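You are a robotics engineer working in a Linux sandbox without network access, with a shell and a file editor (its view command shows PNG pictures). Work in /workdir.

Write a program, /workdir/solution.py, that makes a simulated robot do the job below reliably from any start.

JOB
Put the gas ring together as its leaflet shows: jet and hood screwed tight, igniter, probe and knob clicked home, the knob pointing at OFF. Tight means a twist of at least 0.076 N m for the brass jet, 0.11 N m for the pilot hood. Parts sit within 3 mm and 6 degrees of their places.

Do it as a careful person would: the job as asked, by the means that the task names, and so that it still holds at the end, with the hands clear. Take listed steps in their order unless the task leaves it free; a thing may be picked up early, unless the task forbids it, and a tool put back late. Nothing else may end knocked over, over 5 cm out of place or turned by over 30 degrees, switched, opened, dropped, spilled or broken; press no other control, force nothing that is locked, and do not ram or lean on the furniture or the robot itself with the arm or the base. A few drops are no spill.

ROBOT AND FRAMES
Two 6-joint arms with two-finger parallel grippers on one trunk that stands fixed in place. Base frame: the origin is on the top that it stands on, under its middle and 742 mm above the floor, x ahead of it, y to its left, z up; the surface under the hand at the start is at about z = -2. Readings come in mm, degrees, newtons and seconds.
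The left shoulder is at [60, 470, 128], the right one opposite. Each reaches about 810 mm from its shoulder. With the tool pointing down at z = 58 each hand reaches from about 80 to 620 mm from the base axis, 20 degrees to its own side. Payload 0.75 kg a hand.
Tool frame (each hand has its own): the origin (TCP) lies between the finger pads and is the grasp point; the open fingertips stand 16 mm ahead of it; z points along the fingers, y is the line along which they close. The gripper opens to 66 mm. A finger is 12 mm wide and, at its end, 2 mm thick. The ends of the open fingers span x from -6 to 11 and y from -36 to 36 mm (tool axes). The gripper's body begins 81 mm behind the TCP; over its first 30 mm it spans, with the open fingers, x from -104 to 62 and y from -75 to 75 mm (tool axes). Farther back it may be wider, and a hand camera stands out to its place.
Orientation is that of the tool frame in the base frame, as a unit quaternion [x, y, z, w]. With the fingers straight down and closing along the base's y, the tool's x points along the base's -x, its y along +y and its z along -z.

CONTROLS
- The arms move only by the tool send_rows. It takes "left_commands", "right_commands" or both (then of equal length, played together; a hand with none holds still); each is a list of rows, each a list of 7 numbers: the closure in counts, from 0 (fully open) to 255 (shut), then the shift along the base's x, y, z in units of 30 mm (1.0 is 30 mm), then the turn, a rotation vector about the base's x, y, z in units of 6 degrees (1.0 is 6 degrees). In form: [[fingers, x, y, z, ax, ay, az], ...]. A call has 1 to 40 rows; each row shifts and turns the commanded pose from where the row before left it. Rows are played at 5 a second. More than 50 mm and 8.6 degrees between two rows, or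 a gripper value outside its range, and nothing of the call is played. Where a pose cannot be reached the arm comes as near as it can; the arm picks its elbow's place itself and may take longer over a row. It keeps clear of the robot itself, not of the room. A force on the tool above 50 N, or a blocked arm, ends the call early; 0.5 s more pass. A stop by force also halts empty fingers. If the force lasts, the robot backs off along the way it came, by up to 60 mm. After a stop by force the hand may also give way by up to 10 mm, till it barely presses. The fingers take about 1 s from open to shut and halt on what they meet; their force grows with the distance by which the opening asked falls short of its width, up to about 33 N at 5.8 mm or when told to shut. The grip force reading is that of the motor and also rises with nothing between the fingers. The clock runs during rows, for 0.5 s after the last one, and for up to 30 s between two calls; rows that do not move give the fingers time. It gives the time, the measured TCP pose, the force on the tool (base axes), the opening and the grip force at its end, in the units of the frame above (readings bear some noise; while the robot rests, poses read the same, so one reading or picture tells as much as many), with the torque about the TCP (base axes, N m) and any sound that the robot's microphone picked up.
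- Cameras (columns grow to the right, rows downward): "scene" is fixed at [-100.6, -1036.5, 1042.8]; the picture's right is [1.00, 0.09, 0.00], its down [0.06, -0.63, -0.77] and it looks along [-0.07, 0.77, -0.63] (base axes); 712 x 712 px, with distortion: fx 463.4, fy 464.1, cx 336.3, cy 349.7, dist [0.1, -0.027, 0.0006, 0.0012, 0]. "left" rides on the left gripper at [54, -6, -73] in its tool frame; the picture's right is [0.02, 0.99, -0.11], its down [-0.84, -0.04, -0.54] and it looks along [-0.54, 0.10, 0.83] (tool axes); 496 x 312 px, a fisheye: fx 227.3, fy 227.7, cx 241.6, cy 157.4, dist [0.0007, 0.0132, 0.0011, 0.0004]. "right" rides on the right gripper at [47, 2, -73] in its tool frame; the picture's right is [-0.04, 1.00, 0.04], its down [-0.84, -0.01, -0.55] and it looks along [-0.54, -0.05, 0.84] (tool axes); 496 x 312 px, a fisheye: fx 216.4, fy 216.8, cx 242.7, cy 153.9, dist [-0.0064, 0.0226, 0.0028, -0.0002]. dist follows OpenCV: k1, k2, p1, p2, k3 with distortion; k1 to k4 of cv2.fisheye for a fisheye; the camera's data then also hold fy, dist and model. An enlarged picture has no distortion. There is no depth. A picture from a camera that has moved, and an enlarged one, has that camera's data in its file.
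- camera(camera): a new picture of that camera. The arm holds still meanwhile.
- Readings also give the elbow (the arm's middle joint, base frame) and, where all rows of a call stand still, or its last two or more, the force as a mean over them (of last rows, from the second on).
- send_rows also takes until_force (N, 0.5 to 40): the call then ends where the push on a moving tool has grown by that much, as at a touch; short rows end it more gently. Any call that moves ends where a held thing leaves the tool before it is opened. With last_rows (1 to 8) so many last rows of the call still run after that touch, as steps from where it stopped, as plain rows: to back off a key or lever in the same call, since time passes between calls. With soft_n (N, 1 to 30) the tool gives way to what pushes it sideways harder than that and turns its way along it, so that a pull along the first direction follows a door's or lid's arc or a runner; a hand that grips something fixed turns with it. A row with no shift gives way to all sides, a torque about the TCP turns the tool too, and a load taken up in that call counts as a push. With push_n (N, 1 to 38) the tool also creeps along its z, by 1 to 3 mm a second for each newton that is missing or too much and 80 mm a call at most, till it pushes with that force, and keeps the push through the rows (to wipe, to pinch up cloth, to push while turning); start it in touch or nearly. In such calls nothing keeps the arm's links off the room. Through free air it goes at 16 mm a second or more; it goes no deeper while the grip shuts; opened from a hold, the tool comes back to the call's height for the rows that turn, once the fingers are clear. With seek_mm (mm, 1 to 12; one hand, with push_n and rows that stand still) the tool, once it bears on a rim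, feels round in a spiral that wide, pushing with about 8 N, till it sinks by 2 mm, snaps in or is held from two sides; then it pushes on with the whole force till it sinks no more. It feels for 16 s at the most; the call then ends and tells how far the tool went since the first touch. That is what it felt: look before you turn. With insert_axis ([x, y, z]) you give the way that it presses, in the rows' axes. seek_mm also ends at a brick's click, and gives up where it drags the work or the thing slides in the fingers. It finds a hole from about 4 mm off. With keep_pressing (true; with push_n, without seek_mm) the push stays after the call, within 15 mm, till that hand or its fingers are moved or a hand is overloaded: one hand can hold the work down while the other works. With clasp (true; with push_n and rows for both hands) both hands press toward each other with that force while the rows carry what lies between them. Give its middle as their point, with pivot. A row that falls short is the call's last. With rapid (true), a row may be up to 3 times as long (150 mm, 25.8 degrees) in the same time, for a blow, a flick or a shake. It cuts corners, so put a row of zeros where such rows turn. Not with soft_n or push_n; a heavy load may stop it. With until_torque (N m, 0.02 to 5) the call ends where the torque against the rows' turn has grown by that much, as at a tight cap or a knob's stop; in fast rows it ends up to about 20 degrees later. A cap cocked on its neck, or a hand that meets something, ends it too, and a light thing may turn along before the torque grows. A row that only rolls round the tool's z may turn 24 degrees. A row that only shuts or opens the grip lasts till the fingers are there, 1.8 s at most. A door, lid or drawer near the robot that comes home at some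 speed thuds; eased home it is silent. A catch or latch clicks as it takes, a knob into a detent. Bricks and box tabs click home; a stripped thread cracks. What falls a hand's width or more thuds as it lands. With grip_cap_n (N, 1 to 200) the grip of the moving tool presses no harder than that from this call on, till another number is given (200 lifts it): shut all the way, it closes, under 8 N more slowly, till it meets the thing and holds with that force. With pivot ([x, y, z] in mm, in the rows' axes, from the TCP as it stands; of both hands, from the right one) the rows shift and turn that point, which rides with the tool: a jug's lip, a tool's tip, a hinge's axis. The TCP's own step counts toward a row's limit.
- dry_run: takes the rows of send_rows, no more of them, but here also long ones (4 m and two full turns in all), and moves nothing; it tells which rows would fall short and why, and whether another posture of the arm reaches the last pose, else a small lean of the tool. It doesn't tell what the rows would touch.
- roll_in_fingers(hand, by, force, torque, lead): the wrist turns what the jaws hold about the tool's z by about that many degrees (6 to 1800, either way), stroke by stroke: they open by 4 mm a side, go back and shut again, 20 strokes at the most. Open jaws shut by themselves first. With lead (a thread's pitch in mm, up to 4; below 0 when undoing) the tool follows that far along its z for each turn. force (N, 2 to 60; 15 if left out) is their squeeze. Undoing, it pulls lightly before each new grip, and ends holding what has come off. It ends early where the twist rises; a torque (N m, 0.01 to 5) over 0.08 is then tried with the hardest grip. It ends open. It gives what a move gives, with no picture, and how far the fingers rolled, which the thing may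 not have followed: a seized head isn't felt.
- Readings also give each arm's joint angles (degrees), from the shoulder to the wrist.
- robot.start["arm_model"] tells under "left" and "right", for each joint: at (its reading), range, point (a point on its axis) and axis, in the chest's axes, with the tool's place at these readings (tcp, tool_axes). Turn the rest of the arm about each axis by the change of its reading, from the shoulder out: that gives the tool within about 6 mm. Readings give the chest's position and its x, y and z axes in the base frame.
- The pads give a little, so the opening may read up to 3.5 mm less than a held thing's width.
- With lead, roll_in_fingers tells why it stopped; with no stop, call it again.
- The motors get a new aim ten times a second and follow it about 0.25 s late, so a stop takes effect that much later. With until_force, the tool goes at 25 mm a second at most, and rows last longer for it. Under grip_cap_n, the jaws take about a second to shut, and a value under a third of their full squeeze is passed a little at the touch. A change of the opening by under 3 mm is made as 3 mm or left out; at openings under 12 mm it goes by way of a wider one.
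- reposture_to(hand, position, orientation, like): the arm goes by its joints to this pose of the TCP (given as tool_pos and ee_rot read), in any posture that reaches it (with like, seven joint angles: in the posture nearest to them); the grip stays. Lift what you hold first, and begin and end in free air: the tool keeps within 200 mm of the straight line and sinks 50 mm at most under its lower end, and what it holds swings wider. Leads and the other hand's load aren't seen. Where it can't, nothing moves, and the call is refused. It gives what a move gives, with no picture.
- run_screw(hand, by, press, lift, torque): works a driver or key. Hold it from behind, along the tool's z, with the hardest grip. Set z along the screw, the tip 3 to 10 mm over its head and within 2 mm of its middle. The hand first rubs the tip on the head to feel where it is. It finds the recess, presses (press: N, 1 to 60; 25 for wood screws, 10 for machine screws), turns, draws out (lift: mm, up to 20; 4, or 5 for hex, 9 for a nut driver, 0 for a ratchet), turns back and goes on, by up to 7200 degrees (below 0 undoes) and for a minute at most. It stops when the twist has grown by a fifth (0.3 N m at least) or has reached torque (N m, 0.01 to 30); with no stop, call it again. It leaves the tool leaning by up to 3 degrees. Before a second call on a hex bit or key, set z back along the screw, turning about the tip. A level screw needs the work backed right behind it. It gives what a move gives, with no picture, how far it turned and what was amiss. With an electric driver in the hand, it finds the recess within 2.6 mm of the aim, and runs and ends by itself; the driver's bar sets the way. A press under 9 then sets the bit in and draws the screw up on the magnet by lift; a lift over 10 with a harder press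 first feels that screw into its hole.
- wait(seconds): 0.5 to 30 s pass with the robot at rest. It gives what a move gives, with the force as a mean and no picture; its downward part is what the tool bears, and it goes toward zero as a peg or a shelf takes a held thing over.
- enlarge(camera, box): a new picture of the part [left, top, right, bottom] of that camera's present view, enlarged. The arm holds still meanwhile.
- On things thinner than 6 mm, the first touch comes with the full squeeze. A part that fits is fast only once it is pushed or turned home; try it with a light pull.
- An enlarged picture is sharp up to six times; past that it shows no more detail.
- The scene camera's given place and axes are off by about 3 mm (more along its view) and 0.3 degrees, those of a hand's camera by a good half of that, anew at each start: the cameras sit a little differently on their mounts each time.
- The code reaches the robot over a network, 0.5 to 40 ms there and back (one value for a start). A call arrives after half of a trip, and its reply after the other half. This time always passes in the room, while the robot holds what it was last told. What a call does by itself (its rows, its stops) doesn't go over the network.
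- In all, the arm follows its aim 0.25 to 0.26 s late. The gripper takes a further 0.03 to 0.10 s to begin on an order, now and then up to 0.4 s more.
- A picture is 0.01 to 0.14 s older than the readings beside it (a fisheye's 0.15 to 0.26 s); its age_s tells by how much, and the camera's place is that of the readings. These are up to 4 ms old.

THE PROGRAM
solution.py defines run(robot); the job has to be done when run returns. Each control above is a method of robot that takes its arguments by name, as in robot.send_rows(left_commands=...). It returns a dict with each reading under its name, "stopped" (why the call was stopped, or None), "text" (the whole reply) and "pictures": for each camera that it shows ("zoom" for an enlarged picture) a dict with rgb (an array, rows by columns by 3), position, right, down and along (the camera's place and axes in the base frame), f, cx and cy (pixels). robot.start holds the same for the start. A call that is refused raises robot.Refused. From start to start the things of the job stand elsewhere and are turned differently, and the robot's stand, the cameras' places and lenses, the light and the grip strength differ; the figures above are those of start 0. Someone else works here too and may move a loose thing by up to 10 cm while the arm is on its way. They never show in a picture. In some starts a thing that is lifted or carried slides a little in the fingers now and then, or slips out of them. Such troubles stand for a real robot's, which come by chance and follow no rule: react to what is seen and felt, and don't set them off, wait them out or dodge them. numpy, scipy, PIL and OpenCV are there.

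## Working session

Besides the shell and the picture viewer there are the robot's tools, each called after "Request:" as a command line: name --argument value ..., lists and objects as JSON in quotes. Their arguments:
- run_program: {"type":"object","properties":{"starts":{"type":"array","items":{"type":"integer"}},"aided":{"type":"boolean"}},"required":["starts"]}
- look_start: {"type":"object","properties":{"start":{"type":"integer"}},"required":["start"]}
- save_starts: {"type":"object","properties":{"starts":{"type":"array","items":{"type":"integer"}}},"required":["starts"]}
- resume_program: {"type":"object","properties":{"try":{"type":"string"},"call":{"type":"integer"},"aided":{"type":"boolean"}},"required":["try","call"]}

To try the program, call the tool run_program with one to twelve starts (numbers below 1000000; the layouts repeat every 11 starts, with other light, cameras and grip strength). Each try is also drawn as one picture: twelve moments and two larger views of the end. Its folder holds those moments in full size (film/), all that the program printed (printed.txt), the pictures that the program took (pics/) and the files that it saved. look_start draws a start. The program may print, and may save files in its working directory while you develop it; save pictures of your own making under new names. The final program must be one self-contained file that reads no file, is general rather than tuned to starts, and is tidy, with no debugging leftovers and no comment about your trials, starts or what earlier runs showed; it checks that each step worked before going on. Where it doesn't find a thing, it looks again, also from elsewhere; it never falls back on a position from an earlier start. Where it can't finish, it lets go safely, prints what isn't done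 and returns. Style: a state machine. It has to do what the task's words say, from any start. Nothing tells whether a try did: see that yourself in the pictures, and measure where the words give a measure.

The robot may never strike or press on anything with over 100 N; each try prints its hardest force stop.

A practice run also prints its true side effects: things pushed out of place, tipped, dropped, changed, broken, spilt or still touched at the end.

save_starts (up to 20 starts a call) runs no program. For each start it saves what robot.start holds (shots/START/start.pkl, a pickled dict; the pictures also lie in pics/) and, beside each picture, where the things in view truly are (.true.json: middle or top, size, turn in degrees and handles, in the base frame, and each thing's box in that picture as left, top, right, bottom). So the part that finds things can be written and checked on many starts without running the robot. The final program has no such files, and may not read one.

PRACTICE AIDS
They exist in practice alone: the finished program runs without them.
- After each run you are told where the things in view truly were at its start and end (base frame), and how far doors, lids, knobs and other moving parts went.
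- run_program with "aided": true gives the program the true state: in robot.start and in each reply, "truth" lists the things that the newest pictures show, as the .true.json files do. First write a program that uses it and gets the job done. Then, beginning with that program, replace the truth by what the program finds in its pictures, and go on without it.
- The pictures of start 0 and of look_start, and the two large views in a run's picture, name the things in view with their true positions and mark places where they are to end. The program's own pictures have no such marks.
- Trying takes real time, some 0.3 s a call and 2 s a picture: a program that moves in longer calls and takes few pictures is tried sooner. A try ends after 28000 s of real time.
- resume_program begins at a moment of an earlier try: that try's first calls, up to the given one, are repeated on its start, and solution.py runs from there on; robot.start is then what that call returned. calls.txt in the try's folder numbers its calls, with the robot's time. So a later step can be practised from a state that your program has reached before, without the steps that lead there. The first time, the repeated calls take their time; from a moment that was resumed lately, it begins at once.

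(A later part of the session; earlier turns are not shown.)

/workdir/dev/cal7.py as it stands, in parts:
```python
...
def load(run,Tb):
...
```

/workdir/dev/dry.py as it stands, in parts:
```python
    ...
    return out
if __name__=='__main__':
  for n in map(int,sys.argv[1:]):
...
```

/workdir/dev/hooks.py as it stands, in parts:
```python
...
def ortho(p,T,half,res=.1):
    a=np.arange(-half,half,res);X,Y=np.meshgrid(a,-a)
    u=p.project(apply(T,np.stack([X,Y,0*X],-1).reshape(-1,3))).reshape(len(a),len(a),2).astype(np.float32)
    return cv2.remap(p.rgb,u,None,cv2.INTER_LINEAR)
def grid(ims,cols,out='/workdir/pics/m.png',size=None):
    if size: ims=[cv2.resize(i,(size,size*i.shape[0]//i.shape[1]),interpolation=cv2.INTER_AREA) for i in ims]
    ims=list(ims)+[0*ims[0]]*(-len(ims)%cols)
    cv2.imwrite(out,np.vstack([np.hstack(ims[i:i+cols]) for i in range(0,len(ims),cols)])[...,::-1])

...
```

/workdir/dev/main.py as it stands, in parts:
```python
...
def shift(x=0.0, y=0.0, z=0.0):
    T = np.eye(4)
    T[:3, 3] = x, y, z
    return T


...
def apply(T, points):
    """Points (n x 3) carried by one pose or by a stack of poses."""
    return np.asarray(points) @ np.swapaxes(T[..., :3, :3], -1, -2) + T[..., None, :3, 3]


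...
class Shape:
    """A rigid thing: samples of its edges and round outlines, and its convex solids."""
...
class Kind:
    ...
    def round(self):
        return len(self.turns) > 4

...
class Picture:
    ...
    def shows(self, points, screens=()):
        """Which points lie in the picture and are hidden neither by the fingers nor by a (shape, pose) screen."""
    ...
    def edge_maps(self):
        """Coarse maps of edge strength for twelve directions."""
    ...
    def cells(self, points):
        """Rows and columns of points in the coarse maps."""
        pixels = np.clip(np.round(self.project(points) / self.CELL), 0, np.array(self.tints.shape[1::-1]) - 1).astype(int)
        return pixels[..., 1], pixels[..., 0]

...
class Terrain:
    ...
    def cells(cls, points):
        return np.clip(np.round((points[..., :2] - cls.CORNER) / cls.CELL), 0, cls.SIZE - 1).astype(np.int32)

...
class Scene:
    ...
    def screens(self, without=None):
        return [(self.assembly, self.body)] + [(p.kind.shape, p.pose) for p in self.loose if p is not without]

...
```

Request:
run_program --starts '[38,31,32,33,34,35,39,27]'

```text
start 38: the program ran to its end; ended at 1226 s after 1218 calls; force stops 0; side effects: the hand isn't clear of ring finger2; picture: runs/037_start38/film.png
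truly, at the start (base frame, mm): gas ring body middle [327.0, 125.0, 22.0], turned -85.0 degrees; air collar middle [437.0, 369.0, 14.0], turned 107.0 degrees; burner dish middle [234.0, 389.0, 6.0], turned -106.0 degrees; burner cross middle [545.0, 429.0, 17.0], turned 164.0 degrees; burner head middle [486.0, 235.0, 4.0], turned -164.0 degrees; burner head middle [143.0, -88.0, 4.0], turned 148.0 degrees; burner head middle [476.0, 78.0, 4.0], turned -73.0 degrees; burner head middle [226.0, -138.0, 4.0], turned -145.0 degrees; pan support middle [329.0, -121.0, 46.0], turned -97.0 degrees; pan support middle [375.0, -127.0, 46.0], turned -97.0 degrees; pan support middle [421.0, -133.0, 46.0], turned -97.0 degrees; pan support middle [466.0, -139.0, 46.0], turned -97.0 degrees; brass jet middle [184.0, 91.0, 3.0], turned 22.0 degrees; pilot hood middle [137.0, 1.0, 2.0], turned 98.0 degrees; spark igniter middle [350.0, -206.0, 31.0], turned -97.0 degrees; flame probe middle [419.0, -189.0, 29.0], turned 46.0 degrees
truly, at the end (base frame, mm): gas ring body middle [327.0, 125.0, 22.0], turned -85.0 degrees; air collar middle [437.0, 369.0, 14.0], turned 107.0 degrees; burner dish middle [234.0, 389.0, 6.0], turned -106.0 degrees; burner cross middle [545.0, 429.0, 17.0], turned 164.0 degrees; burner head middle [486.0, 235.0, 4.0], turned -164.0 degrees; burner head middle [143.0, -88.0, 4.0], turned 148.0 degrees; burner head middle [476.0, 78.0, 4.0], turned -73.0 degrees; burner head middle [226.0, -138.0, 4.0], turned -145.0 degrees; pan support middle [317.0, -123.0, 45.0], turned -95.0 degrees; pan support middle [363.0, -127.0, 45.0], turned -95.0 degrees; pan support middle [409.0, -131.0, 46.0], turned -95.0 degrees; pan support middle [456.0,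 -135.0, 45.0], turned -95.0 degrees; brass jet middle [184.0, 91.0, 3.0], turned 22.0 degrees; pilot hood middle [137.0, 1.0, 2.0], turned 98.0 degrees; spark igniter middle [328.0, -181.0, 10.0], turned 165.0 degrees; flame probe middle [380.0, -187.0, 8.0], turned 80.0 degrees
  back 0.2
done

start 31: the program ran to its end; ended at 854 s after 990 calls; force stops 0; side effects: the hand isn't clear of ring finger1; picture: runs/037_start31/film.png
truly, at the start (base frame, mm): gas ring body middle [241.0, 150.0, 23.0], turned -175.0 degrees; air collar middle [183.0, 349.0, 15.0], turned -82.0 degrees; burner dish middle [327.0, 362.0, 7.0], turned 17.0 degrees; burner cross middle [486.0, 438.0, 18.0], turned 111.0 degrees; burner head middle [594.0, 433.0, 5.0], turned -86.0 degrees; burner head middle [195.0, -152.0, 5.0], turned 118.0 degrees; burner head middle [460.0, 332.0, 5.0], turned 81.0 degrees; burner head middle [345.0, -34.0, 5.0], turned -95.0 degrees; pan support middle [305.0, -130.0, 48.0], turned -87.0 degrees; pan support middle [353.0, -127.0, 48.0], turned -87.0 degrees; pan support middle [401.0, -125.0, 48.0], turned -87.0 degrees; pan support middle [449.0, -122.0, 48.0], turned -87.0 degrees; brass jet middle [164.0, -11.0, 3.0], turned 1.0 degrees; pilot hood middle [433.0, 152.0, 3.0], turned 126.0 degrees; spark igniter middle [405.0, -202.0, 31.0], turned 88.0 degrees; flame probe middle [352.0, -185.0, 31.0], turned 29.0 degrees
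truly, at the end (base frame, mm): gas ring body middle [241.0, 150.0, 23.0], turned -175.0 degrees; air collar middle [183.0, 349.0, 15.0], turned -82.0 degrees; burner dish middle [327.0, 362.0, 7.0], turned 17.0 degrees; burner cross middle [486.0, 438.0, 18.0], turned 111.0 degrees; burner head middle [594.0, 433.0, 5.0], turned -86.0 degrees; burner head middle [195.0, -152.0, 5.0], turned 118.0 degrees; burner head middle [460.0, 332.0, 5.0], turned 81.0 degrees; burner head middle [345.0, -34.0, 5.0], turned -95.0 degrees; pan support middle [303.0, -121.0, 47.0], turned -87.0 degrees; pan support middle [351.0, -119.0, 47.0], turned -87.0 degrees; pan support middle [398.0, -116.0, 47.0], turned -87.0 degrees; pan support middle [446.0, -114.0, 47.0], turned -87.0 degrees; brass jet middle [164.0, -11.0, 3.0], turned 1.0 degrees; pilot hood middle [433.0, 152.0, 3.0], turned 126.0 degrees; spark igniter middle [403.0, -194.0, 31.0], turned 87.0 degrees; flame probe middle [349.0, -176.0, 31.0], turned 29.0 degrees
  back 0.1
done

start 32: the program ran to its end; ended at 998 s after 1152 calls; force stops 0; side effects: none; picture: runs/037_start32/film.png
truly, at the start (base frame, mm): gas ring body middle [307.0, 137.0, 27.0], turned -83.0 degrees; air collar middle [419.0, 510.0, 18.0], turned -154.0 degrees; burner dish middle [269.0, 420.0, 10.0], turned -20.0 degrees; burner cross middle [438.0, 369.0, 21.0], turned -70.0 degrees; burner head middle [395.0, 447.0, 8.0], turned -82.0 degrees; burner head middle [473.0, 270.0, 8.0], turned -102.0 degrees; burner head middle [461.0, 190.0, 8.0], turned -112.0 degrees; burner head middle [505.0, 115.0, 8.0], turned -103.0 degrees; pan support middle [352.0, -82.0, 53.0], turned -88.0 degrees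; pan support middle [402.0, -81.0, 53.0], turned -88.0 degrees; pan support middle [451.0, -79.0, 53.0], turned -88.0 degrees; pan support middle [501.0, -77.0, 53.0], turned -88.0 degrees; brass jet middle [122.0, 42.0, 6.0], turned 51.0 degrees; pilot hood middle [179.0, -296.0, 6.0], turned 77.0 degrees; spark igniter middle [452.0, -155.0, 35.0], turned -48.0 degrees; flame probe middle [382.0, -146.0, 35.0], turned -131.0 degrees
truly, at the end (base frame, mm): gas ring body middle [307.0, 137.0, 27.0], turned -83.0 degrees; air collar middle [419.0, 510.0, 18.0], turned -154.0 degrees; burner dish middle [269.0, 420.0, 10.0], turned -20.0 degrees; burner cross middle [438.0, 369.0, 21.0], turned -70.0 degrees; burner head middle [395.0, 447.0, 8.0], turned -82.0 degrees; burner head middle [473.0, 270.0, 8.0], turned -102.0 degrees; burner head middle [461.0, 190.0, 8.0], turned -112.0 degrees; burner head middle [505.0, 115.0, 8.0], turned -103.0 degrees; pan support middle [349.0, -87.0, 52.0], turned -87.0 degrees; pan support middle [394.0, -24.0, 27.0], turned -88.0 degrees; pan support middle [448.0, -81.0, 52.0], turned -87.0 degrees; pan support middle [498.0, -78.0, 52.0], turned -87.0 degrees; brass jet middle [122.0, 42.0, 6.0], turned 51.0 degrees; spark igniter middle [419.0, -152.0, 12.0], turned -102.0 degrees; flame probe middle [381.0, -150.0, 35.0], turned -130.0 degrees; gas knob middle [491.0, 14.0, 10.0], turned -81.0 degrees
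  back -2.9
done

start 33: the program ran to its end; ended at 604 s after 669 calls; force stops 0; side effects: the hand isn't clear of ring finger3; picture: runs/037_start33/film.png
truly, at the start (base frame, mm): gas ring body middle [250.0, 175.0, 25.0], turned -174.0 degrees; air collar middle [467.0, 501.0, 17.0], turned -120.0 degrees; burner dish middle [293.0, 440.0, 10.0], turned 9.0 degrees; burner cross middle [438.0, 374.0, 20.0], turned -86.0 degrees; burner head middle [425.0, 232.0, 7.0], turned 129.0 degrees; burner head middle [564.0, 435.0, 7.0], turned 26.0 degrees; burner head middle [127.0, -34.0, 7.0], turned -96.0 degrees; burner head middle [445.0, 92.0, 7.0], turned -91.0 degrees; pan support middle [343.0, -123.0, 49.0], turned -74.0 degrees; pan support middle [388.0, -110.0, 49.0], turned -74.0 degrees; pan support middle [433.0, -97.0, 49.0], turned -74.0 degrees; pan support middle [477.0, -84.0, 49.0], turned -74.0 degrees; brass jet middle [214.0, -37.0, 6.0], turned 117.0 degrees; pilot hood middle [456.0, 181.0, 5.0], turned -119.0 degrees; spark igniter middle [401.0, -210.0, 33.0], turned -13.0 degrees; flame probe middle [464.0, -195.0, 33.0], turned -4.0 degrees
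truly, at the end (base frame, mm): gas ring body middle [250.0, 175.0, 25.0], turned -174.0 degrees; air collar middle [467.0, 501.0, 17.0], turned -120.0 degrees; burner dish middle [293.0, 440.0, 10.0], turned 9.0 degrees; burner cross middle [438.0, 374.0, 20.0], turned -86.0 degrees; burner head middle [425.0, 232.0, 7.0], turned 129.0 degrees; burner head middle [564.0, 435.0, 7.0], turned 26.0 degrees; burner head middle [127.0, -34.0, 7.0], turned -96.0 degrees; burner head middle [445.0, 92.0, 7.0], turned -91.0 degrees; pan support middle [339.0, -116.0, 49.0], turned -74.0 degrees; pan support middle [384.0, -103.0, 49.0], turned -74.0 degrees; pan support middle [429.0, -90.0, 49.0], turned -74.0 degrees; pan support middle [475.0, -76.0, 49.0], turned -74.0 degrees; brass jet middle [214.0, -37.0, 6.0], turned 117.0 degrees; pilot hood middle [456.0, 181.0, 5.0], turned -119.0 degrees; spark igniter middle [383.0, -252.0, 4.0], turned -82.0 degrees; flame probe middle [448.0, -234.0, 4.0], turned -83.0 degrees
  back -0.4
done

start 34: the program ran to its end; ended at 1051 s after 1218 calls; force stops 0; side effects: the hand isn't clear of ring finger2; picture: runs/037_start34/film.png
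truly, at the start (base frame, mm): gas ring body middle [115.0, 240.0, 20.0], turned 8.0 degrees; air collar middle [411.0, 597.0, 11.0], turned 152.0 degrees; burner dish middle [226.0, 563.0, 3.0], turned 110.0 degrees; burner cross middle [517.0, 574.0, 14.0], turned -82.0 degrees; burner head middle [442.0, 387.0, 1.0], turned 19.0 degrees; burner head middle [338.0, 244.0, 1.0], turned 8.0 degrees; burner head middle [256.0, -25.0, 1.0], turned -100.0 degrees; burner head middle [361.0, 310.0, 1.0], turned 82.0 degrees; pan support middle [333.0, 1.0, 45.0], turned -90.0 degrees; pan support middle [382.0, 1.0, 45.0], turned -90.0 degrees; pan support middle [431.0, 2.0, 45.0], turned -90.0 degrees; pan support middle [480.0, 2.0, 45.0], turned -90.0 degrees; brass jet middle [112.0, 16.0, -1.0], turned -18.0 degrees; pilot hood middle [389.0, 406.0, -1.0], turned -10.0 degrees; spark igniter middle [368.0, -85.0, 30.0], turned -90.0 degrees; flame probe middle [446.0, -85.0, 30.0], turned -90.0 degrees
truly, at the end (base frame, mm): gas ring body middle [115.0, 240.0, 20.0], turned 8.0 degrees; air collar middle [411.0, 597.0, 11.0], turned 152.0 degrees; burner dish middle [226.0, 563.0, 3.0], turned 110.0 degrees; burner cross middle [517.0, 574.0, 14.0], turned -82.0 degrees; burner head middle [442.0, 387.0, 1.0], turned 19.0 degrees; burner head middle [338.0, 244.0, 1.0], turned 8.0 degrees; burner head middle [256.0, -25.0, 1.0], turned -100.0 degrees; burner head middle [361.0, 310.0, 1.0], turned 82.0 degrees; pan support middle [327.0, 4.0, 45.0], turned -91.0 degrees; pan support middle [376.0, 3.0, 45.0], turned -91.0 degrees; pan support middle [425.0, 2.0, 45.0], turned -91.0 degrees; pan support middle [475.0, 1.0, 45.0], turned -91.0 degrees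; brass jet middle [112.0, 16.0, -1.0], turned -18.0 degrees; pilot hood middle [389.0, 406.0, -1.0], turned -10.0 degrees; spark igniter middle [360.0, -84.0, 30.0], turned -91.0 degrees; flame probe middle [438.0, -86.0, 30.0], turned -92.0 degrees
  back 0.5
done

start 35: the program ran to its end; ended at 1102 s after 1307 calls; force stops 0; side effects: the hand isn't clear of ring finger0; picture: runs/037_start35/film.png
truly, at the start (base frame, mm): gas ring body middle [246.0, 96.0, 18.0], turned 87.0 degrees; air collar middle [240.0, 343.0, 9.0], turned 47.0 degrees; burner dish middle [302.0, 493.0, 2.0], turned 61.0 degrees; burner cross middle [506.0, 434.0, 12.0], turned 135.0 degrees; burner head middle [407.0, 153.0, -1.0], turned -64.0 degrees; burner head middle [432.0, 267.0, -1.0], turned 100.0 degrees; burner head middle [490.0, 278.0, -1.0], turned -155.0 degrees; burner head middle [494.0, 178.0, -1.0], turned -50.0 degrees; pan support middle [331.0, -142.0, 42.0], turned -90.0 degrees; pan support middle [378.0, -142.0, 42.0], turned -90.0 degrees; pan support middle [425.0, -141.0, 42.0], turned -90.0 degrees; pan support middle [472.0, -141.0, 42.0], turned -90.0 degrees; brass jet middle [204.0, -133.0, -2.0], turned 15.0 degrees; pilot hood middle [86.0, 33.0, -3.0], turned -137.0 degrees; spark igniter middle [364.0, -224.0, 27.0], turned -90.0 degrees; flame probe middle [443.0, -198.0, 25.0], turned 78.0 degrees
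truly, at the end (base frame, mm): gas ring body middle [246.0, 96.0, 18.0], turned 87.0 degrees; air collar middle [240.0, 343.0, 9.0], turned 47.0 degrees; burner dish middle [302.0, 493.0, 2.0], turned 61.0 degrees; burner cross middle [506.0, 434.0, 12.0], turned 135.0 degrees; burner head middle [407.0, 153.0, -1.0], turned -64.0 degrees; burner head middle [432.0, 267.0, -1.0], turned 100.0 degrees; burner head middle [490.0, 278.0, -1.0], turned -155.0 degrees; burner head middle [494.0, 178.0, -1.0], turned -50.0 degrees; pan support middle [322.0, -136.0, 42.0], turned -96.0 degrees; pan support middle [382.0, -91.0, 3.0], turned -53.0 degrees; pan support middle [415.0, -145.0, 41.0], turned -96.0 degrees; pan support middle [462.0, -150.0, 41.0], turned -96.0 degrees; brass jet middle [204.0, -133.0, -2.0], turned 15.0 degrees; pilot hood middle [86.0, 33.0, -3.0], turned -137.0 degrees; spark igniter middle [256.0, -266.0, -4.0], turned 77.0 degrees; flame probe middle [391.0, -276.0, -4.0], turned -94.0 degrees
  back 0.6
done

start 39: the program ran to its end; ended at 357 s after 314 calls; force stops 0; side effects: none; picture: runs/037_start39/film.png
truly, at the start (base frame, mm): gas ring body middle [318.0, 59.0, 26.0], turned -103.0 degrees; air collar middle [522.0, 411.0, 17.0], turned 34.0 degrees; burner dish middle [316.0, 347.0, 10.0], turned 170.0 degrees; burner cross middle [467.0, 280.0, 20.0], turned -96.0 degrees; burner head middle [499.0, 195.0, 7.0], turned 74.0 degrees; burner head middle [514.0, 146.0, 7.0], turned -84.0 degrees; burner head middle [503.0, -34.0, 7.0], turned 2.0 degrees; burner head middle [518.0, 36.0, 7.0], turned -76.0 degrees; pan support middle [302.0, -182.0, 50.0], turned -93.0 degrees; pan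 support middle [349.0, -185.0, 50.0], turned -93.0 degrees; pan support middle [396.0, -187.0, 50.0], turned -93.0 degrees; pan support middle [443.0, -189.0, 50.0], turned -93.0 degrees; brass jet middle [137.0, -43.0, 6.0], turned 33.0 degrees; pilot hood middle [212.0, -187.0, 5.0], turned 120.0 degrees; spark igniter middle [324.0, -289.0, 33.0], turned -66.0 degrees; flame probe middle [408.0, -250.0, 33.0], turned 156.0 degrees
truly, at the end (base frame, mm): gas ring body middle [318.0, 59.0, 26.0], turned -103.0 degrees; air collar middle [522.0, 411.0, 17.0], turned 34.0 degrees; burner dish middle [316.0, 347.0, 10.0], turned 170.0 degrees; burner cross middle [467.0, 280.0, 20.0], turned -96.0 degrees; burner head middle [499.0, 195.0, 7.0], turned 74.0 degrees; burner head middle [514.0, 146.0, 7.0], turned -84.0 degrees; burner head middle [503.0, -34.0, 7.0], turned 2.0 degrees; burner head middle [518.0, 36.0, 7.0], turned -76.0 degrees; pan support middle [292.0, -184.0, 50.0], turned -93.0 degrees; pan support middle [377.0, -160.0, 11.0], turned -54.0 degrees; pan support middle [386.0, -190.0, 50.0], turned -93.0 degrees; pan support middle [434.0, -192.0, 50.0], turned -93.0 degrees; brass jet middle [137.0, -43.0, 6.0], turned 33.0 degrees; pilot hood middle [212.0, -187.0, 5.0], turned 120.0 degrees; spark igniter middle [285.0, -292.0, 12.0], turned -89.0 degrees; flame probe middle [374.0, -249.0, 12.0], turned -94.0 degrees
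   part 0.3 0.36 [ 9.95 -8.56  1.26 -1.79 -1.51  0.47]
done

start 27: the program ran to its end; ended at 1284 s after 1276 calls; force stops 0; side effects: none; picture: runs/037_start27/film.png
truly, at the start (base frame, mm): gas ring body middle [327.0, 125.0, 22.0], turned -85.0 degrees; air collar middle [437.0, 369.0, 14.0], turned 107.0 degrees; burner dish middle [234.0, 389.0, 6.0], turned -106.0 degrees; burner cross middle [545.0, 429.0, 17.0], turned 164.0 degrees; burner head middle [486.0, 235.0, 4.0], turned -164.0 degrees; burner head middle [143.0, -88.0, 4.0], turned 148.0 degrees; burner head middle [476.0, 78.0, 4.0], turned -73.0 degrees; burner head middle [226.0, -138.0, 4.0], turned -145.0 degrees; pan support middle [329.0, -121.0, 46.0], turned -97.0 degrees; pan support middle [375.0, -127.0, 46.0], turned -97.0 degrees; pan support middle [421.0, -133.0, 46.0], turned -97.0 degrees; pan support middle [466.0, -139.0, 46.0], turned -97.0 degrees; brass jet middle [184.0, 91.0, 3.0], turned 22.0 degrees; pilot hood middle [137.0, 1.0, 2.0], turned 98.0 degrees; spark igniter middle [350.0, -206.0, 31.0], turned -97.0 degrees; flame probe middle [419.0, -189.0, 29.0], turned 46.0 degrees
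truly, at the end (base frame, mm): gas ring body middle [327.0, 125.0, 22.0], turned -85.0 degrees; air collar middle [437.0, 369.0, 14.0], turned 107.0 degrees; burner dish middle [234.0, 389.0, 6.0], turned -106.0 degrees; burner cross middle [545.0, 429.0, 17.0], turned 164.0 degrees; burner head middle [486.0, 235.0, 4.0], turned -164.0 degrees; burner head middle [143.0, -88.0, 4.0], turned 148.0 degrees; burner head middle [476.0, 78.0, 4.0], turned -73.0 degrees; burner head middle [226.0, -138.0, 4.0], turned -145.0 degrees; pan support middle [340.0, -84.0, 7.0], turned -164.0 degrees; pan support middle [356.0, -125.0, 45.0], turned -102.0 degrees; pan support middle [402.0, -134.0, 45.0], turned -102.0 degrees; pan support middle [445.0, -143.0, 46.0], turned -102.0 degrees; brass jet middle [184.0, 91.0, 3.0], turned 22.0 degrees; pilot hood middle [137.0, 1.0, 2.0], turned 98.0 degrees; spark igniter middle [361.0, -196.0, 8.0], turned -77.0 degrees; flame probe middle [432.0, -182.0, 8.0], turned -106.0 degrees
   part 0.34 0.36 [  2.15 -15.48  -1.28  -0.34  -0.79 -10.8 ]
done
```

```bash
cd /workdir; for s in 38 31 32 33 34 35 39 27; do echo == $s; grep "LIFT\|back" runs/037_start$s/log.txt | tr -s ' ' | awk '/LIFT/{printf "\n%s",substr($0,6,86)} /back/{printf " |%s",$2}' | sed 's/support/S/;s/right/R/;s/left/L/;s/aside //' ; echo; done
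```

```text
== 38

S B R 4.3 [-2.7 -2. -3.8 -1.5 -3.1 -3.2 -7.2 -7. -5.6 -7.1 -6. -6.9 -2 |0.1
S A R 2.1 [-6.8 -7.5 -7.3 -7.8 -7.1] |-0.2
S C R 2.5 [ 3.9 -6.7 -6.7 -6.8 -8.1 -6.9 -4. ] |-0.1
S D R 7.4 [ 4.4 -10.1 -10.3 -7.3 -7.3 -6.4 -4.4 -5. ] |20.1 |0.4
igniter A R 3.7 [-6.6 -7. -5.6 -5.4] |6.9 |7.0 |6.8 |6.9 |-0.4
probe A R 3.1 [-5.9 -6.5 -5.6 -3.9] |-0.3
S A R 5.3 [ -7.7 -8.9 -10.2 -9.8 -12.7 -11.9 -13.3 -12.1] |20.5 |20.0 |-0.4
S C R 6.6 [-1.8 -5.9 -5.1 -4.7 -5.6 -6.9 -7.2 -7.2] |20.4 |20.0 |0.1
S B R 3.4 [-3.3 -4.9 -5.1 -8.6 -7. -7.3 -9.2 -6.2 -6.6 -7.5 -6.7 -6.8  |0.4
S A R 3.2 [-10.2 -7.7 -6.9 -6.3 -7.5] |0.0
S D R 6.5 [ 0.7 -9.3 -7.5 -7.4 -6.4 -6.4 -3.2 -4.5] |-0.0
S A R 2.9 [-8.2 -7. -6.7 -6.3 -6.5 -6.9] |0.1
S A R 3.9 [-7.5 -8.9 -6.6 -7.2 -7.5 -6.5] |0.2
S C R 2.2 [ 2.4 -8. -7.6 -7.1 -7.7 -6.9] |0.2
== 31

S D R 3.2 [ 1.9 -2. -3.9 -5.3 -4.8 -6.5 -6.3 -6.4 -6.3 -7. -2.9 -3.1] |-0.1
S C R 3.7 [ 2. -6.2 -9.3 -7.1 -7.3 -5.4] |0.0
S C R 2.3 [ 1.4 -6.2 -7.2 -6.9 -7.8 -6.5] |0.1
igniter A R 1.8 [-4. -6.5 -4.4 -5.1] |0.5
probe A R 0.9 [-5.1 -6.1 -6.4 -6.3] |-0.0
S B R 1.4 [-8. -6.1 -6.6 -5.7 -6.9 -6. -5.6 -7.6 -6.1 -6.5 -6.4 -6.7] |0.4
S C R 1.5 [ 2.2 -5. -7. -6.7 -5.8 -6.8 -6.5] |0.5
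S C R 2.8 [-2.1 -6.1 -6.7 -7.2 -6.6 -6.7] |0.1
S A R 2.0 [-5.9 -5.8 -6.6 -6.6 -6.3] |0.5
S C R 1.9 [ 0.3 -4.6 -5.2 -8.8 -10.8 -8.7] |-0.2
S D R 3.5 [ 2.1 -7. -7.4 -7.7 -6.1 -6.3 -1.9 -1.4] |-0.1
S A R 2.3 [-9.9 -4.8 -6.1 -5. -6.6] |19.3 |0.1
S B R 1.6 [ -6.3 -8.2 -7.6 -8.4 -5.9 -5.6 -10.1 -8.7 -6.8 -5.7 -6.1 -6 |0.5
S B R 2.4 [ -8.8 -9.2 -11.3 -7.3 -6.3 -3.7 -7.2 -6.7 -5.8 -7.2 -7.6 -6 |0.1
S D R 3.4 [ 2. -6.2 -7.2 -7.1 -7.1 -6.2 -3.6 -6.2] |0.5
S B R 1.1 [-3.7 -4.1 -4.7 -4.4 -5.9 -6.5 -4.4 -6.5 -4.3 -6.2 -6.1 -6.9 |0.1
S B R 1.8 [-9. -5.8 -3.3 -5.8 -7.5 -5.7 -6.5 -6.3 -6.4 -7.3 -5.8] |0.1
== 32

S A R 1.5 [-4.7 -4.7 -5. -5. -6.4] |0.4
S C R 1.3 [ 0.3 -7.3 -6. -7.2 -6.4 -6.7] |-0.0
S D R 3.1 [ 1.1 -3.6 -4.3 -5.3 -4.9 -5.4 -3.9 -3.5 -3.9 -5.3 -3.9] |-0.3
S B R 0.8 [-3.8 -4.9 -6.6 -5.8 -6.9 -4.3 -5.7 -7.5 -6. -6.6 -7.2 -6.9] |0.4
igniter A R 2.9 [-5.9 -5.6 -4.5 -5. -4.5] |0.1
probe A R 2.9 [-5.7 -5.5 -5.5 -6.4] |0.1
S C R 2.4 [ 3.8 -4.8 -5.2 -6.8 -5.6 -3.4 -6. ] |0.2
S C L 6.1 [-0.1 -3.9 -3. -2.3 -4.5 -0.7 -5.6 -5.7] |0.6
S A R 2.6 [-8.8 -6.4 -3.8 -6.2 -6.8] |-0.2
S C L 7.1 [ 4.7 -5.5 -4.5 -4.9 -5.2 -5. -5.7 -5.5] |21.1 |20.9 |21.4 |-0.2
S D R 4.5 [ 1.1 -8.2 -5.9 -5.3 -6.5 -6.4 -1.8 -2.3] |0.1
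S A R 2.8 [-3.3 -5.9 -6.8 -6.7 -5.6 -0.3] |0.2
S C R 7.1 [-1.4 -3.2 -2.2 -4.8 -5. -4.9 -1.8 -4.7 -2.8] |-0.2
S A R 1.4 [-5.4 -5.2 -5.8 -5. -6.9] |-0.1
S B R 1.0 [-4.7 -5.2 -3.7 -5.1 -5.8 -6.7 -2.2 -6.4 -5.8 -5.7 -6. ] |-0.1
S B R 1.5 [-4. -5.1 -5.8 -4.1 -5.6 -4.9 -5.2 -6.1 -5.7 -3.9] |-0.2
S B R 2.1 [-4.7 -3.2 -4.2 -1.3 -5.3 -7.7 -6.2 -2. -2.6 -3.4 -5.6 -6.5] |0.2
S B R 1.7 [-4.5 -4.4 -5.7 -3.8 -4.1 -4.7 -6.1 -4.4 -3.6 -4.7 -2.5] |-2.9
== 33

S B R 1.8 [-6. -5.6 -5.8 -6.8 -6.8 -6.3 -6.8 -6.6 -6.2 -6.8] |-0.0
S C R 4.9 [ 3.6 -6.3 -7.2 -7.8 -9.8 -11.2 -11.1 -6. ] |0.2
S C R 2.3 [ 6.6 -7.7 -9.7 -8.8 -6.1 -6.3] |0.3
S A R 2.0 [-5.5 -4.3 -7.3 -5.9 -5.4] |-0.1
S A R 2.6 [ -8.8 -8.4 -11.1 -11.8 -11.3 -8.5] |0.4
S B R 1.3 [-3.7 -5.6 -4.3 -5.5 -5. -3.1 -6.3 -0.7 -5. -6.2 -6.4 -6.5 - |-0.1
S A R 1.0 [-4.8 -5.7 -5.7 -6.4 -3.9] |0.5
S D R 4.8 [ -0.4 -5.4 -5. -6.3 -4.3 -9.1 -10.2 -3.7 -3.3] |0.6
S B L 2.2 [-4.5 -5.8 -4. -4.4 -5.7 -3.1 -5.2 -4.8 -4.4 -5.7 -7.1 -6.3 - |0.5
S B R 1.5 [ 0. -3.9 -3. -2.5 -0.9 -4.8 -5. -1.9 -4.4 0.4 -5.5 -6.1 -5. |-0.4
== 34

S A L 0.8 [-6.5 -6.8 -6. -6.3 -5.4] |0.1
S D L 2.6 [ 2.1 -5.4 -6.8 -6.1 -6.4 -6.3 -4.9 -4.9] |0.1
S A L 1.2 [-4.6 -4.2 -5.3 -4.9 -1. -0.8 -1.5 -2.5] |-0.2
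igniter A L 1.9 [-1.4 -2. -4.3 -1.5 -4.3 -4.4 -4.3 0.6] |-0.0
probe A R 3.1 [-0.9 -1.6 -2.3 -2.8 0.4 -1.5 -3.4 -3.1] |7.5 |7.4 |-0.3
S B L 2.0 [-2.2 -4.7 -5.3 -5.1 -5.9 -5.5 -5.5 -7. -6.6 -4.7 -4.4 -4.8] |0.5
S C L 2.3 [-4.2 -4.4 -4.1 1.9 -4.1 -6.1 -4.3] |-0.1
S A L 1.8 [-5.8 -6.1 -7. -5.6 -6.5 -5.8] |0.3
S D L 4.5 [-4.8 -4.4 -4.4 -5. -5.2 -5.8 -6.5 -6.3 -6.7 -0.3 -0.3] |21.2 |-0.1
S D L 4.3 [ 1.6 -6.6 -6.3 -7.1 -5.7 -5.6 -6.2 -1.2 -0.2] |-0.0
S A L 2.5 [-4. -3.1 -5.7 -5.8 -0.8 -5.6 -4.6] |-0.2
S C L 2.8 [ 2.3 -5.3 -6.3 -6.3 -5.9 -6.7] |0.6
S C L 5.0 [ 0.9 -3.8 -4.7 -3.8 -4.2 -4.8] |21.5 |21.2 |-0.7
S D L 3.9 [ 0.5 -3.4 -4. -3.8 -0.8 -5. -6.1 -4.2 -5.3 1.5 1.9] |0.2
S D L 5.8 [-6.2 -3.6 -5.1 -4.3 -5.3 -2.1 -2.6 -6.1 -7.2 -1.5 -2.5 -2.6] |21.4 |21.3 |-0.3
S A L 2.9 [-4.1 -3.8 -4.9 -5.4 -5.5 -6.4] |-0.0
S B L 1.1 [-1.8 -3.1 -3.8 -4.6 -4.7 -5.5 -5. -5.9 -5. -1.3 -6.9 -5.2 -7 |0.5
== 35

S B R 2.0 [-5.7 -4.5 -0.8 -4.7 -6.4 -4.3 -6.2 -6.3 -7.9 -5.1 -7.2] |0.1
S B R 2.2 [-4.4 -4.6 -0.9 -3.7 -6.3 -2.5 -6.3 -5.6 -6.2 -6. -5.6] |0.2
S D R 6.2 [ 1.7 -7.4 -7.5 -7.1 -7.5 -6.8 -6.1 -5.3] |0.4
S B R 1.4 [-5.4 -6. -5.4 -7.1 -5.6 -7. -3.6 -6.2 -5.9 -6.3] |0.4
igniter A R 1.1 [-6.8 -6.1 -5.5] |0.5
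probe A R 2.4 [-6.8 -5.8 -6.3] |0.2
S D R 4.9 [-2.3 -3.4 -5.7 -6.3 -5.3 -7.2 -6.2 -4.1 -5.5 -5.5] |20.5 |20.5 |20.5 |20.6 |-0.0
S D R 6.6 [ -0.8 -9.9 -7.3 -9.5 -12. -12. -12. -13.1 -12.7 -10.5 -8.4  |1.2
S A R 3.2 [ -9.3 -9. -10.5 -11.7 -12.8 -11.2] |0.6
S C R 6.4 [-4.4 -5.7 -3.9 -4.9 -3.3 -4.7 -6.4 -5.2] |20.5 |20.6 |20.3 |20.2 |20.6
S A R 2.3 [-5.9 -6.4 -6.6 -7.1 -6.4] |0.1
S B R 1.5 [-5.9 -6.1 -5.3 -6.1 -5.9 -6.5 -5.5 -4.2 -6.5 -6.2 -6.1 -6.3 |0.3
S B R 1.6 [-4.3 -6.3 -5.9 -7.7 -4.4 -6.8 -6.2 -6.6 -6.3 -6.6 -5.5] |0.2
S C R 1.7 [-1.5 -2.8 -4.2 -4.2 -6.2 -5.7 -6. -2.6] |0.1
S A R 2.2 [-3.7 -5.6 -6.8 -6.6 -5.1 -6.1] |20.5 |20.5 |-0.0
S B R 4.6 [ 1. -1.8 -2.6 -1.8 -3.1 -3. -5.3 -5. -5.6 -5.4 -7.6 -6.2 -7 |-0.0
S D R 2.1 [-1.9 -4.8 -4.3 -5.9 -5.7 -6.6 -4.9 -5.4 -6.6 -5.4] |20.5 |0.0
S B R 3.3 [-4.8 -4.9 -6. -4.2 -1.3 -2. -3.7 -2.7 -3.7 -5.6 -6.2 -5.9] |0.1
S A R 7.3 [ -2.3 -8.2 -9.1 -9. -9.4 -11.6 -13. -11.6] |0.6
== 39

S C R 8.3 [-2.7 -4.2 -5.5 -6.6 -7.5 -6.5 -3.3] |20.2 |20.4 |20.3 |20.1 |20.2
== 27

S C R 3.1 [ 3.1 -6.7 -7. -6.5 -7.5 -6.9] |19.1 |-0.1
S D R 7.1 [-0.9 -5.4 -4.9 -4.7 -6.6 -5.9 -6.4 -6.2 -5.7 -5.7 -5.9] |19.9 |19.1 |19.2 |19.3 |0.3
S B R 2.8 [-8. -7.6 -5.2 -7. -4.8 -6.8 -7.8 -7.9 -7.8 -6.4 -7.2] |-0.0
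S D R 4.5 [ 1.6 -7.9 -6.9 -7.8 -7.1 -7.3 -5.4 -4.9] |0.6
igniter A R 1.8 [-6.1 -5.8 -6. ] |7.0 |6.8 |6.7 |6.7 |0.4
probe A R 1.8 [-4.8 -5.9 -6. -6.3] |-0.2
S B R 2.9 [-7.3 -6.5 -7.5 -5.2 -6.8 -7.5 -4.5 -5. -7.2 -6. -7.1 -6.7] |-0.0
S B R 2.4 [-7.4 -8.9 -6.5 -4.1 -6.6 -6.1 -6.6 -7. -6.4 -6.9] |-0.1
S D R 4.2 [-0.1 -4.7 -7.6 -5.5 -4.3 -3.7 -7.9 -6.5 -5.4 -5.5] |0.2
S C R 4.9 [ 3.8 -8.5 -9.8 -12.4 -12.1 -12.9 -11.5] |-0.4
S D R 8.5 [ -2.2 -4.9 -7. -7.6 -6.8 -9.8 -10.1 -8.7 -9.3] |0.4
S A R 3.7 [-7.4 -4.8 -7.6 -6.3 -5.9] |-0.1
S D R 5.2 [ -1.3 -9.2 -10.1 -9.7 -11.2 -11.1 -1.6 -1.8] |19.5 |19.4 |20.0 |19.5 |19.7
```

```bash
cd /workdir/dev && cat > t21.py <<'E'
from hooks import *
import glob
def cases():
    for f in sorted(glob.glob('/workdir/runs/037_start*/lift.pkl')):
        h=open(f,'rb');k=0
        while True:
            try: c=pickle.load(h)
            except EOFError: break
            class A: table_tint=c[3]
            for p,_ in c[5]: p.arm=A
            yield (f.split('/')[3][9:]+'.%d'%k,)+c;k+=1
if __name__=='__main__':
    ims=[];n=0
    for id,name,mode,scale,tint,pose,shots,F in cases():
        n+=1
        if F[:,3].min()<-11 or n%28==0:
            pair=[]
            for p,T in shots[:2]:
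                im=np.ascontiguousarray((255*(p.rgb/255)**.7).astype(np.uint8));cv2.putText(im,'%s %s %.0f'%(id,mode,F[:,3].min()),(4,32),0,1.2,(255,255,0),3);ims.append(im)
    print(len(ims));grid(ims,8,size=200)
E
python3 t21.py
```

```text
22
```

View /workdir/pics/m.png

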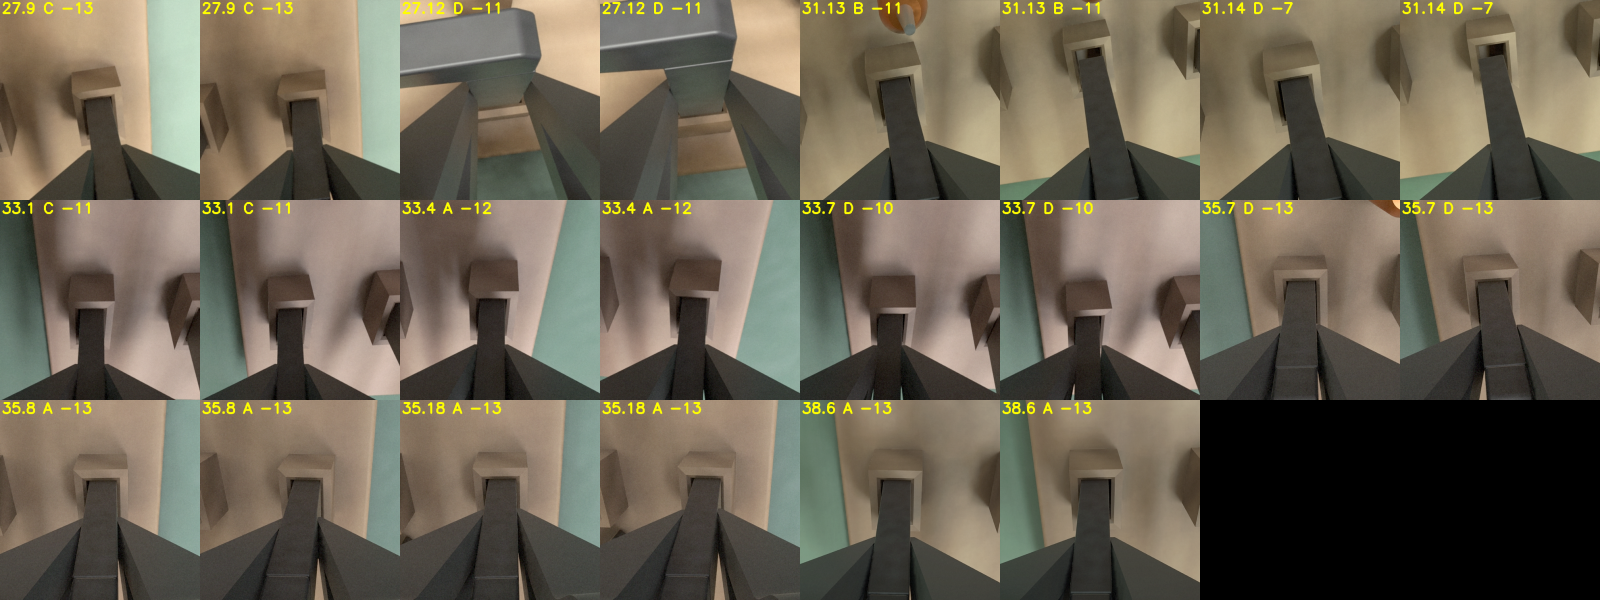

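```bash
cd /workdir && sed -n '/^def body_shape/,/^def /p' src/b_models.py; cd dev && cat > t22.py <<'E'
from t21 import *
ims=[]
for id,name,mode,scale,tint,pose,shots,F in cases():
    if id in('31.13','32.3','34.0','35.1'):
        p,T=shots[1];T0=shots[0][1];print(scale)
        im=ortho(p,T0@shift(z=16.7*scale)@np.diag([scale,scale,1,1]),20,.1);im=np.ascontiguousarray((255*(im/255)**.6).astype(np.uint8))
        for k in range(0,400,50): im[k,::4]=(0,255,255);im[::4,k]=(0,255,255)
        ims.append(im)
grid(ims,4)
E
python3 t22.py
```

```text
def body_shape():
    s = Shape()
    s.lathe([(40.25, 0), (40.25, 3.6), (38.37, 5.7)], 48)
    s.prism(rectangle(11.96, 11.96, 5.7), rectangle(11.96, 11.96, 13.13), 6, 1)
    s.loop(rectangle(10.82, 10.82, 14.78), 6)
    s.hulls.append(np.vstack([rectangle(11.96, 11.96, 13.13), rectangle(10.82, 10.82, 14.78)]))
    s.lathe([(3.58, 14.78), (3.58, 21.5), (2.6, 22.27)], 8)
    for x in (-BUSH, BUSH):
        s.lathe([(6.71, 5.7), (6.71, 14.96)], 20, (x, -BUSH))
        s.ring(4.29, 14.96, 10, (x, -BUSH))
    for socket in shift(z=-DECK) @ SOCKETS:
        s.prism(apply(socket, rectangle(11.65, 8.85, 0)), apply(socket, rectangle(11.65, 8.85, 16.75)), 7, 5)
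    s.lathe([(13.03, 0), (13.03, 3.64)], 32, SPINDLE)
    s.lathe([(3.68, 3.64), (3.68, 14.5), (2.58, 15.55)], 8, SPINDLE)
    for x in (-1.43, 1.43):
        s.line((SPINDLE[0] + x, 0.46, 0), (SPINDLE[0] + x, 21.84, 0), 8)
    rim = rectangle(126.15, 93.4, -4.5) + (32.65, 0, 0)
    for a, b in zip(rim, np.roll(rim, -1, 0)):
        s.rod(a, b, 4.5, 4.5, 14)
    s.hulls.append(np.vstack([rim + 4.49 * UP, box((-98, 163.3), (-97.9, 97.9), (-4.5, -DECK))]))
    return Shape().join(s, shift(z=DECK))


def turned_shape(bore, *profile):
1.0233763184705438
1.0620056523523855
1.0500461704223158
1.0040167890428675
```

View /workdir/pics/m.png

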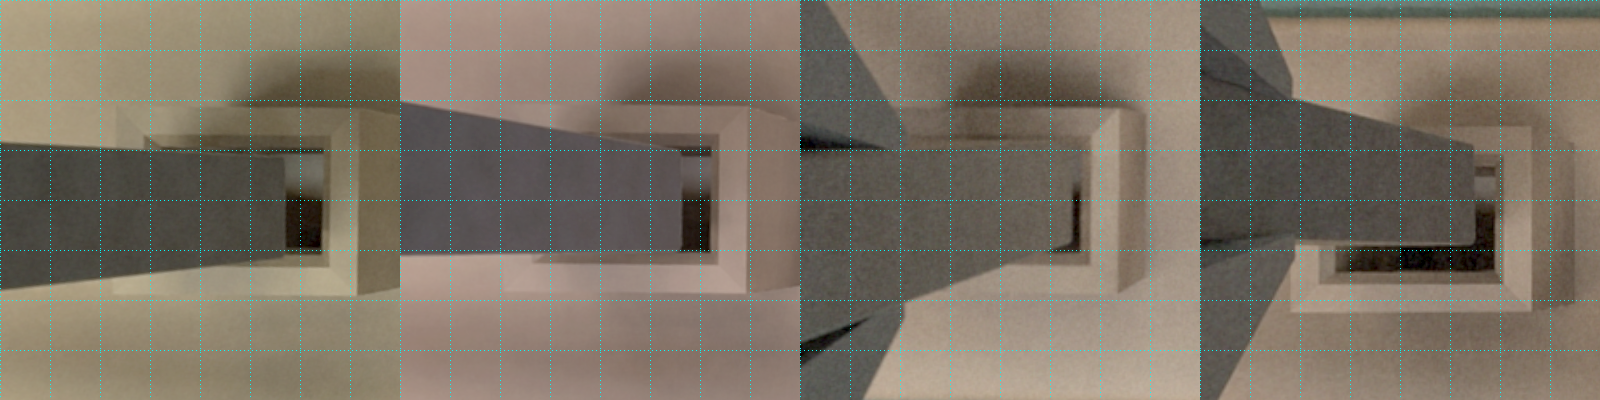

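```bash
cd /workdir/dev && cat > t22.py <<'E'
from t21 import *
def likeness(before,after,points,motion,screens):
    moved=apply(motion,points)
    seen=before.shows(points,screens[:1])&after.shows(moved,screens[1:])
    if seen.sum()<30: return 0
    shifts=box(np.arange(-3,3.1,.5),np.arange(-3,3.1,.5),(0,))
    a=np.sqrt(before.edge_maps[:,*before.cells(points[seen])][:,None]);b=np.sqrt(after.edge_maps[:,*after.cells(moved[seen]+shifts[:,None])])
    a=a-a.mean(0);b=b-b.mean(0)
    return ((a*b).sum((0,2))/norm(a)/norm(b,axis=(0,2))).max()
R=[]
for id,name,mode,scale,tint,pose,shots,F in cases():
    kind=kinds_of(round(scale,2))[name];(p0,T0)=shots[0]
    fat=Shape(*[(h[:,None]+box((-2,2),(-2,2),(-2,2))).reshape(-1,3) for h in kind.shape.hulls])
    pts=apply(T0,box(np.arange(-20,20,.7),np.arange(-16,16,.7),(kind.depth,)))
    for j,(p1,T1) in enumerate(shots[1:]):
        v=[likeness(p0,p1,pts,M,[(fat,T0),(fat,T1)]) for M in(WORLD,T1@inv(T0))]
        R.append((v[1]-v[0],id,name[0],mode,j,np.array(v),F[:,3].min()))
R.sort(key=lambda r:-r[0])
for r in R[:26]+R[26::20]: print('%.2f'%r[0],*r[1:])
print(len(R))
E
python3 t22.py
```

```text
0.62 33.4 s A 0 [0.1  0.72] -11.8
0.54 27.9 s C 0 [0.12 0.66] -12.9
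0.45 33.1 s C 0 [0.18 0.64] -11.2
0.42 35.7 s D 1 [0.14 0.55] -13.1
0.40 35.8 s A 0 [0.28 0.68] -12.8
0.38 33.7 s D 0 [0.16 0.54] -10.2
0.37 35.7 s D 0 [0.21 0.58] -13.1
0.37 35.18 s A 0 [0.27 0.63] -13.0
0.36 27.10 s D 1 [0.23 0.6 ] -10.1
0.36 31.9 s C 0 [0.42 0.78] -10.8
0.34 38.6 s A 0 [0.31 0.65] -13.3
0.26 27.10 s D 0 [0.36 0.63] -10.1
0.13 27.12 s D 0 [0.53 0.65] -11.2
0.06 38.5 p A 0 [0.19 0.26] -6.5
0.06 31.4 p A 0 [0.12 0.18] -6.4
0.02 35.5 p A 0 [0.09 0.12] -6.8
0.02 39.0 s C 0 [0.58 0.6 ] -7.5
0.02 34.8 s D 1 [0.63 0.65] -6.7
-0.01 34.3 i A 0 [0.64 0.63] -4.4
-0.02 34.13 s D 0 [0.67 0.65] -6.1
-0.02 34.12 s C 0 [0.6  0.58] -4.8
-0.03 34.8 s D 0 [0.67 0.64] -6.7
-0.06 34.4 p A 0 [0.26 0.21] -3.4
-0.06 35.4 i A 0 [0.59 0.53] -6.8
-0.10 34.2 s A 0 [0.83 0.73] -5.3
-0.10 34.16 s B 0 [0.8 0.7] -7.0
-0.10 34.7 s A 0 [0.82 0.72] -7.0
-0.29 35.2 s D 0 [0.62 0.33] -7.5
-0.42 27.8 s D 0 [0.62 0.2 ] -7.9
-0.47 31.12 s B 0 [0.66 0.19] -10.1
-0.55 38.3 s D 0 [0.65 0.1 ] -10.3
-0.62 38.2 s C 0 [0.79 0.17] -8.1
131
```

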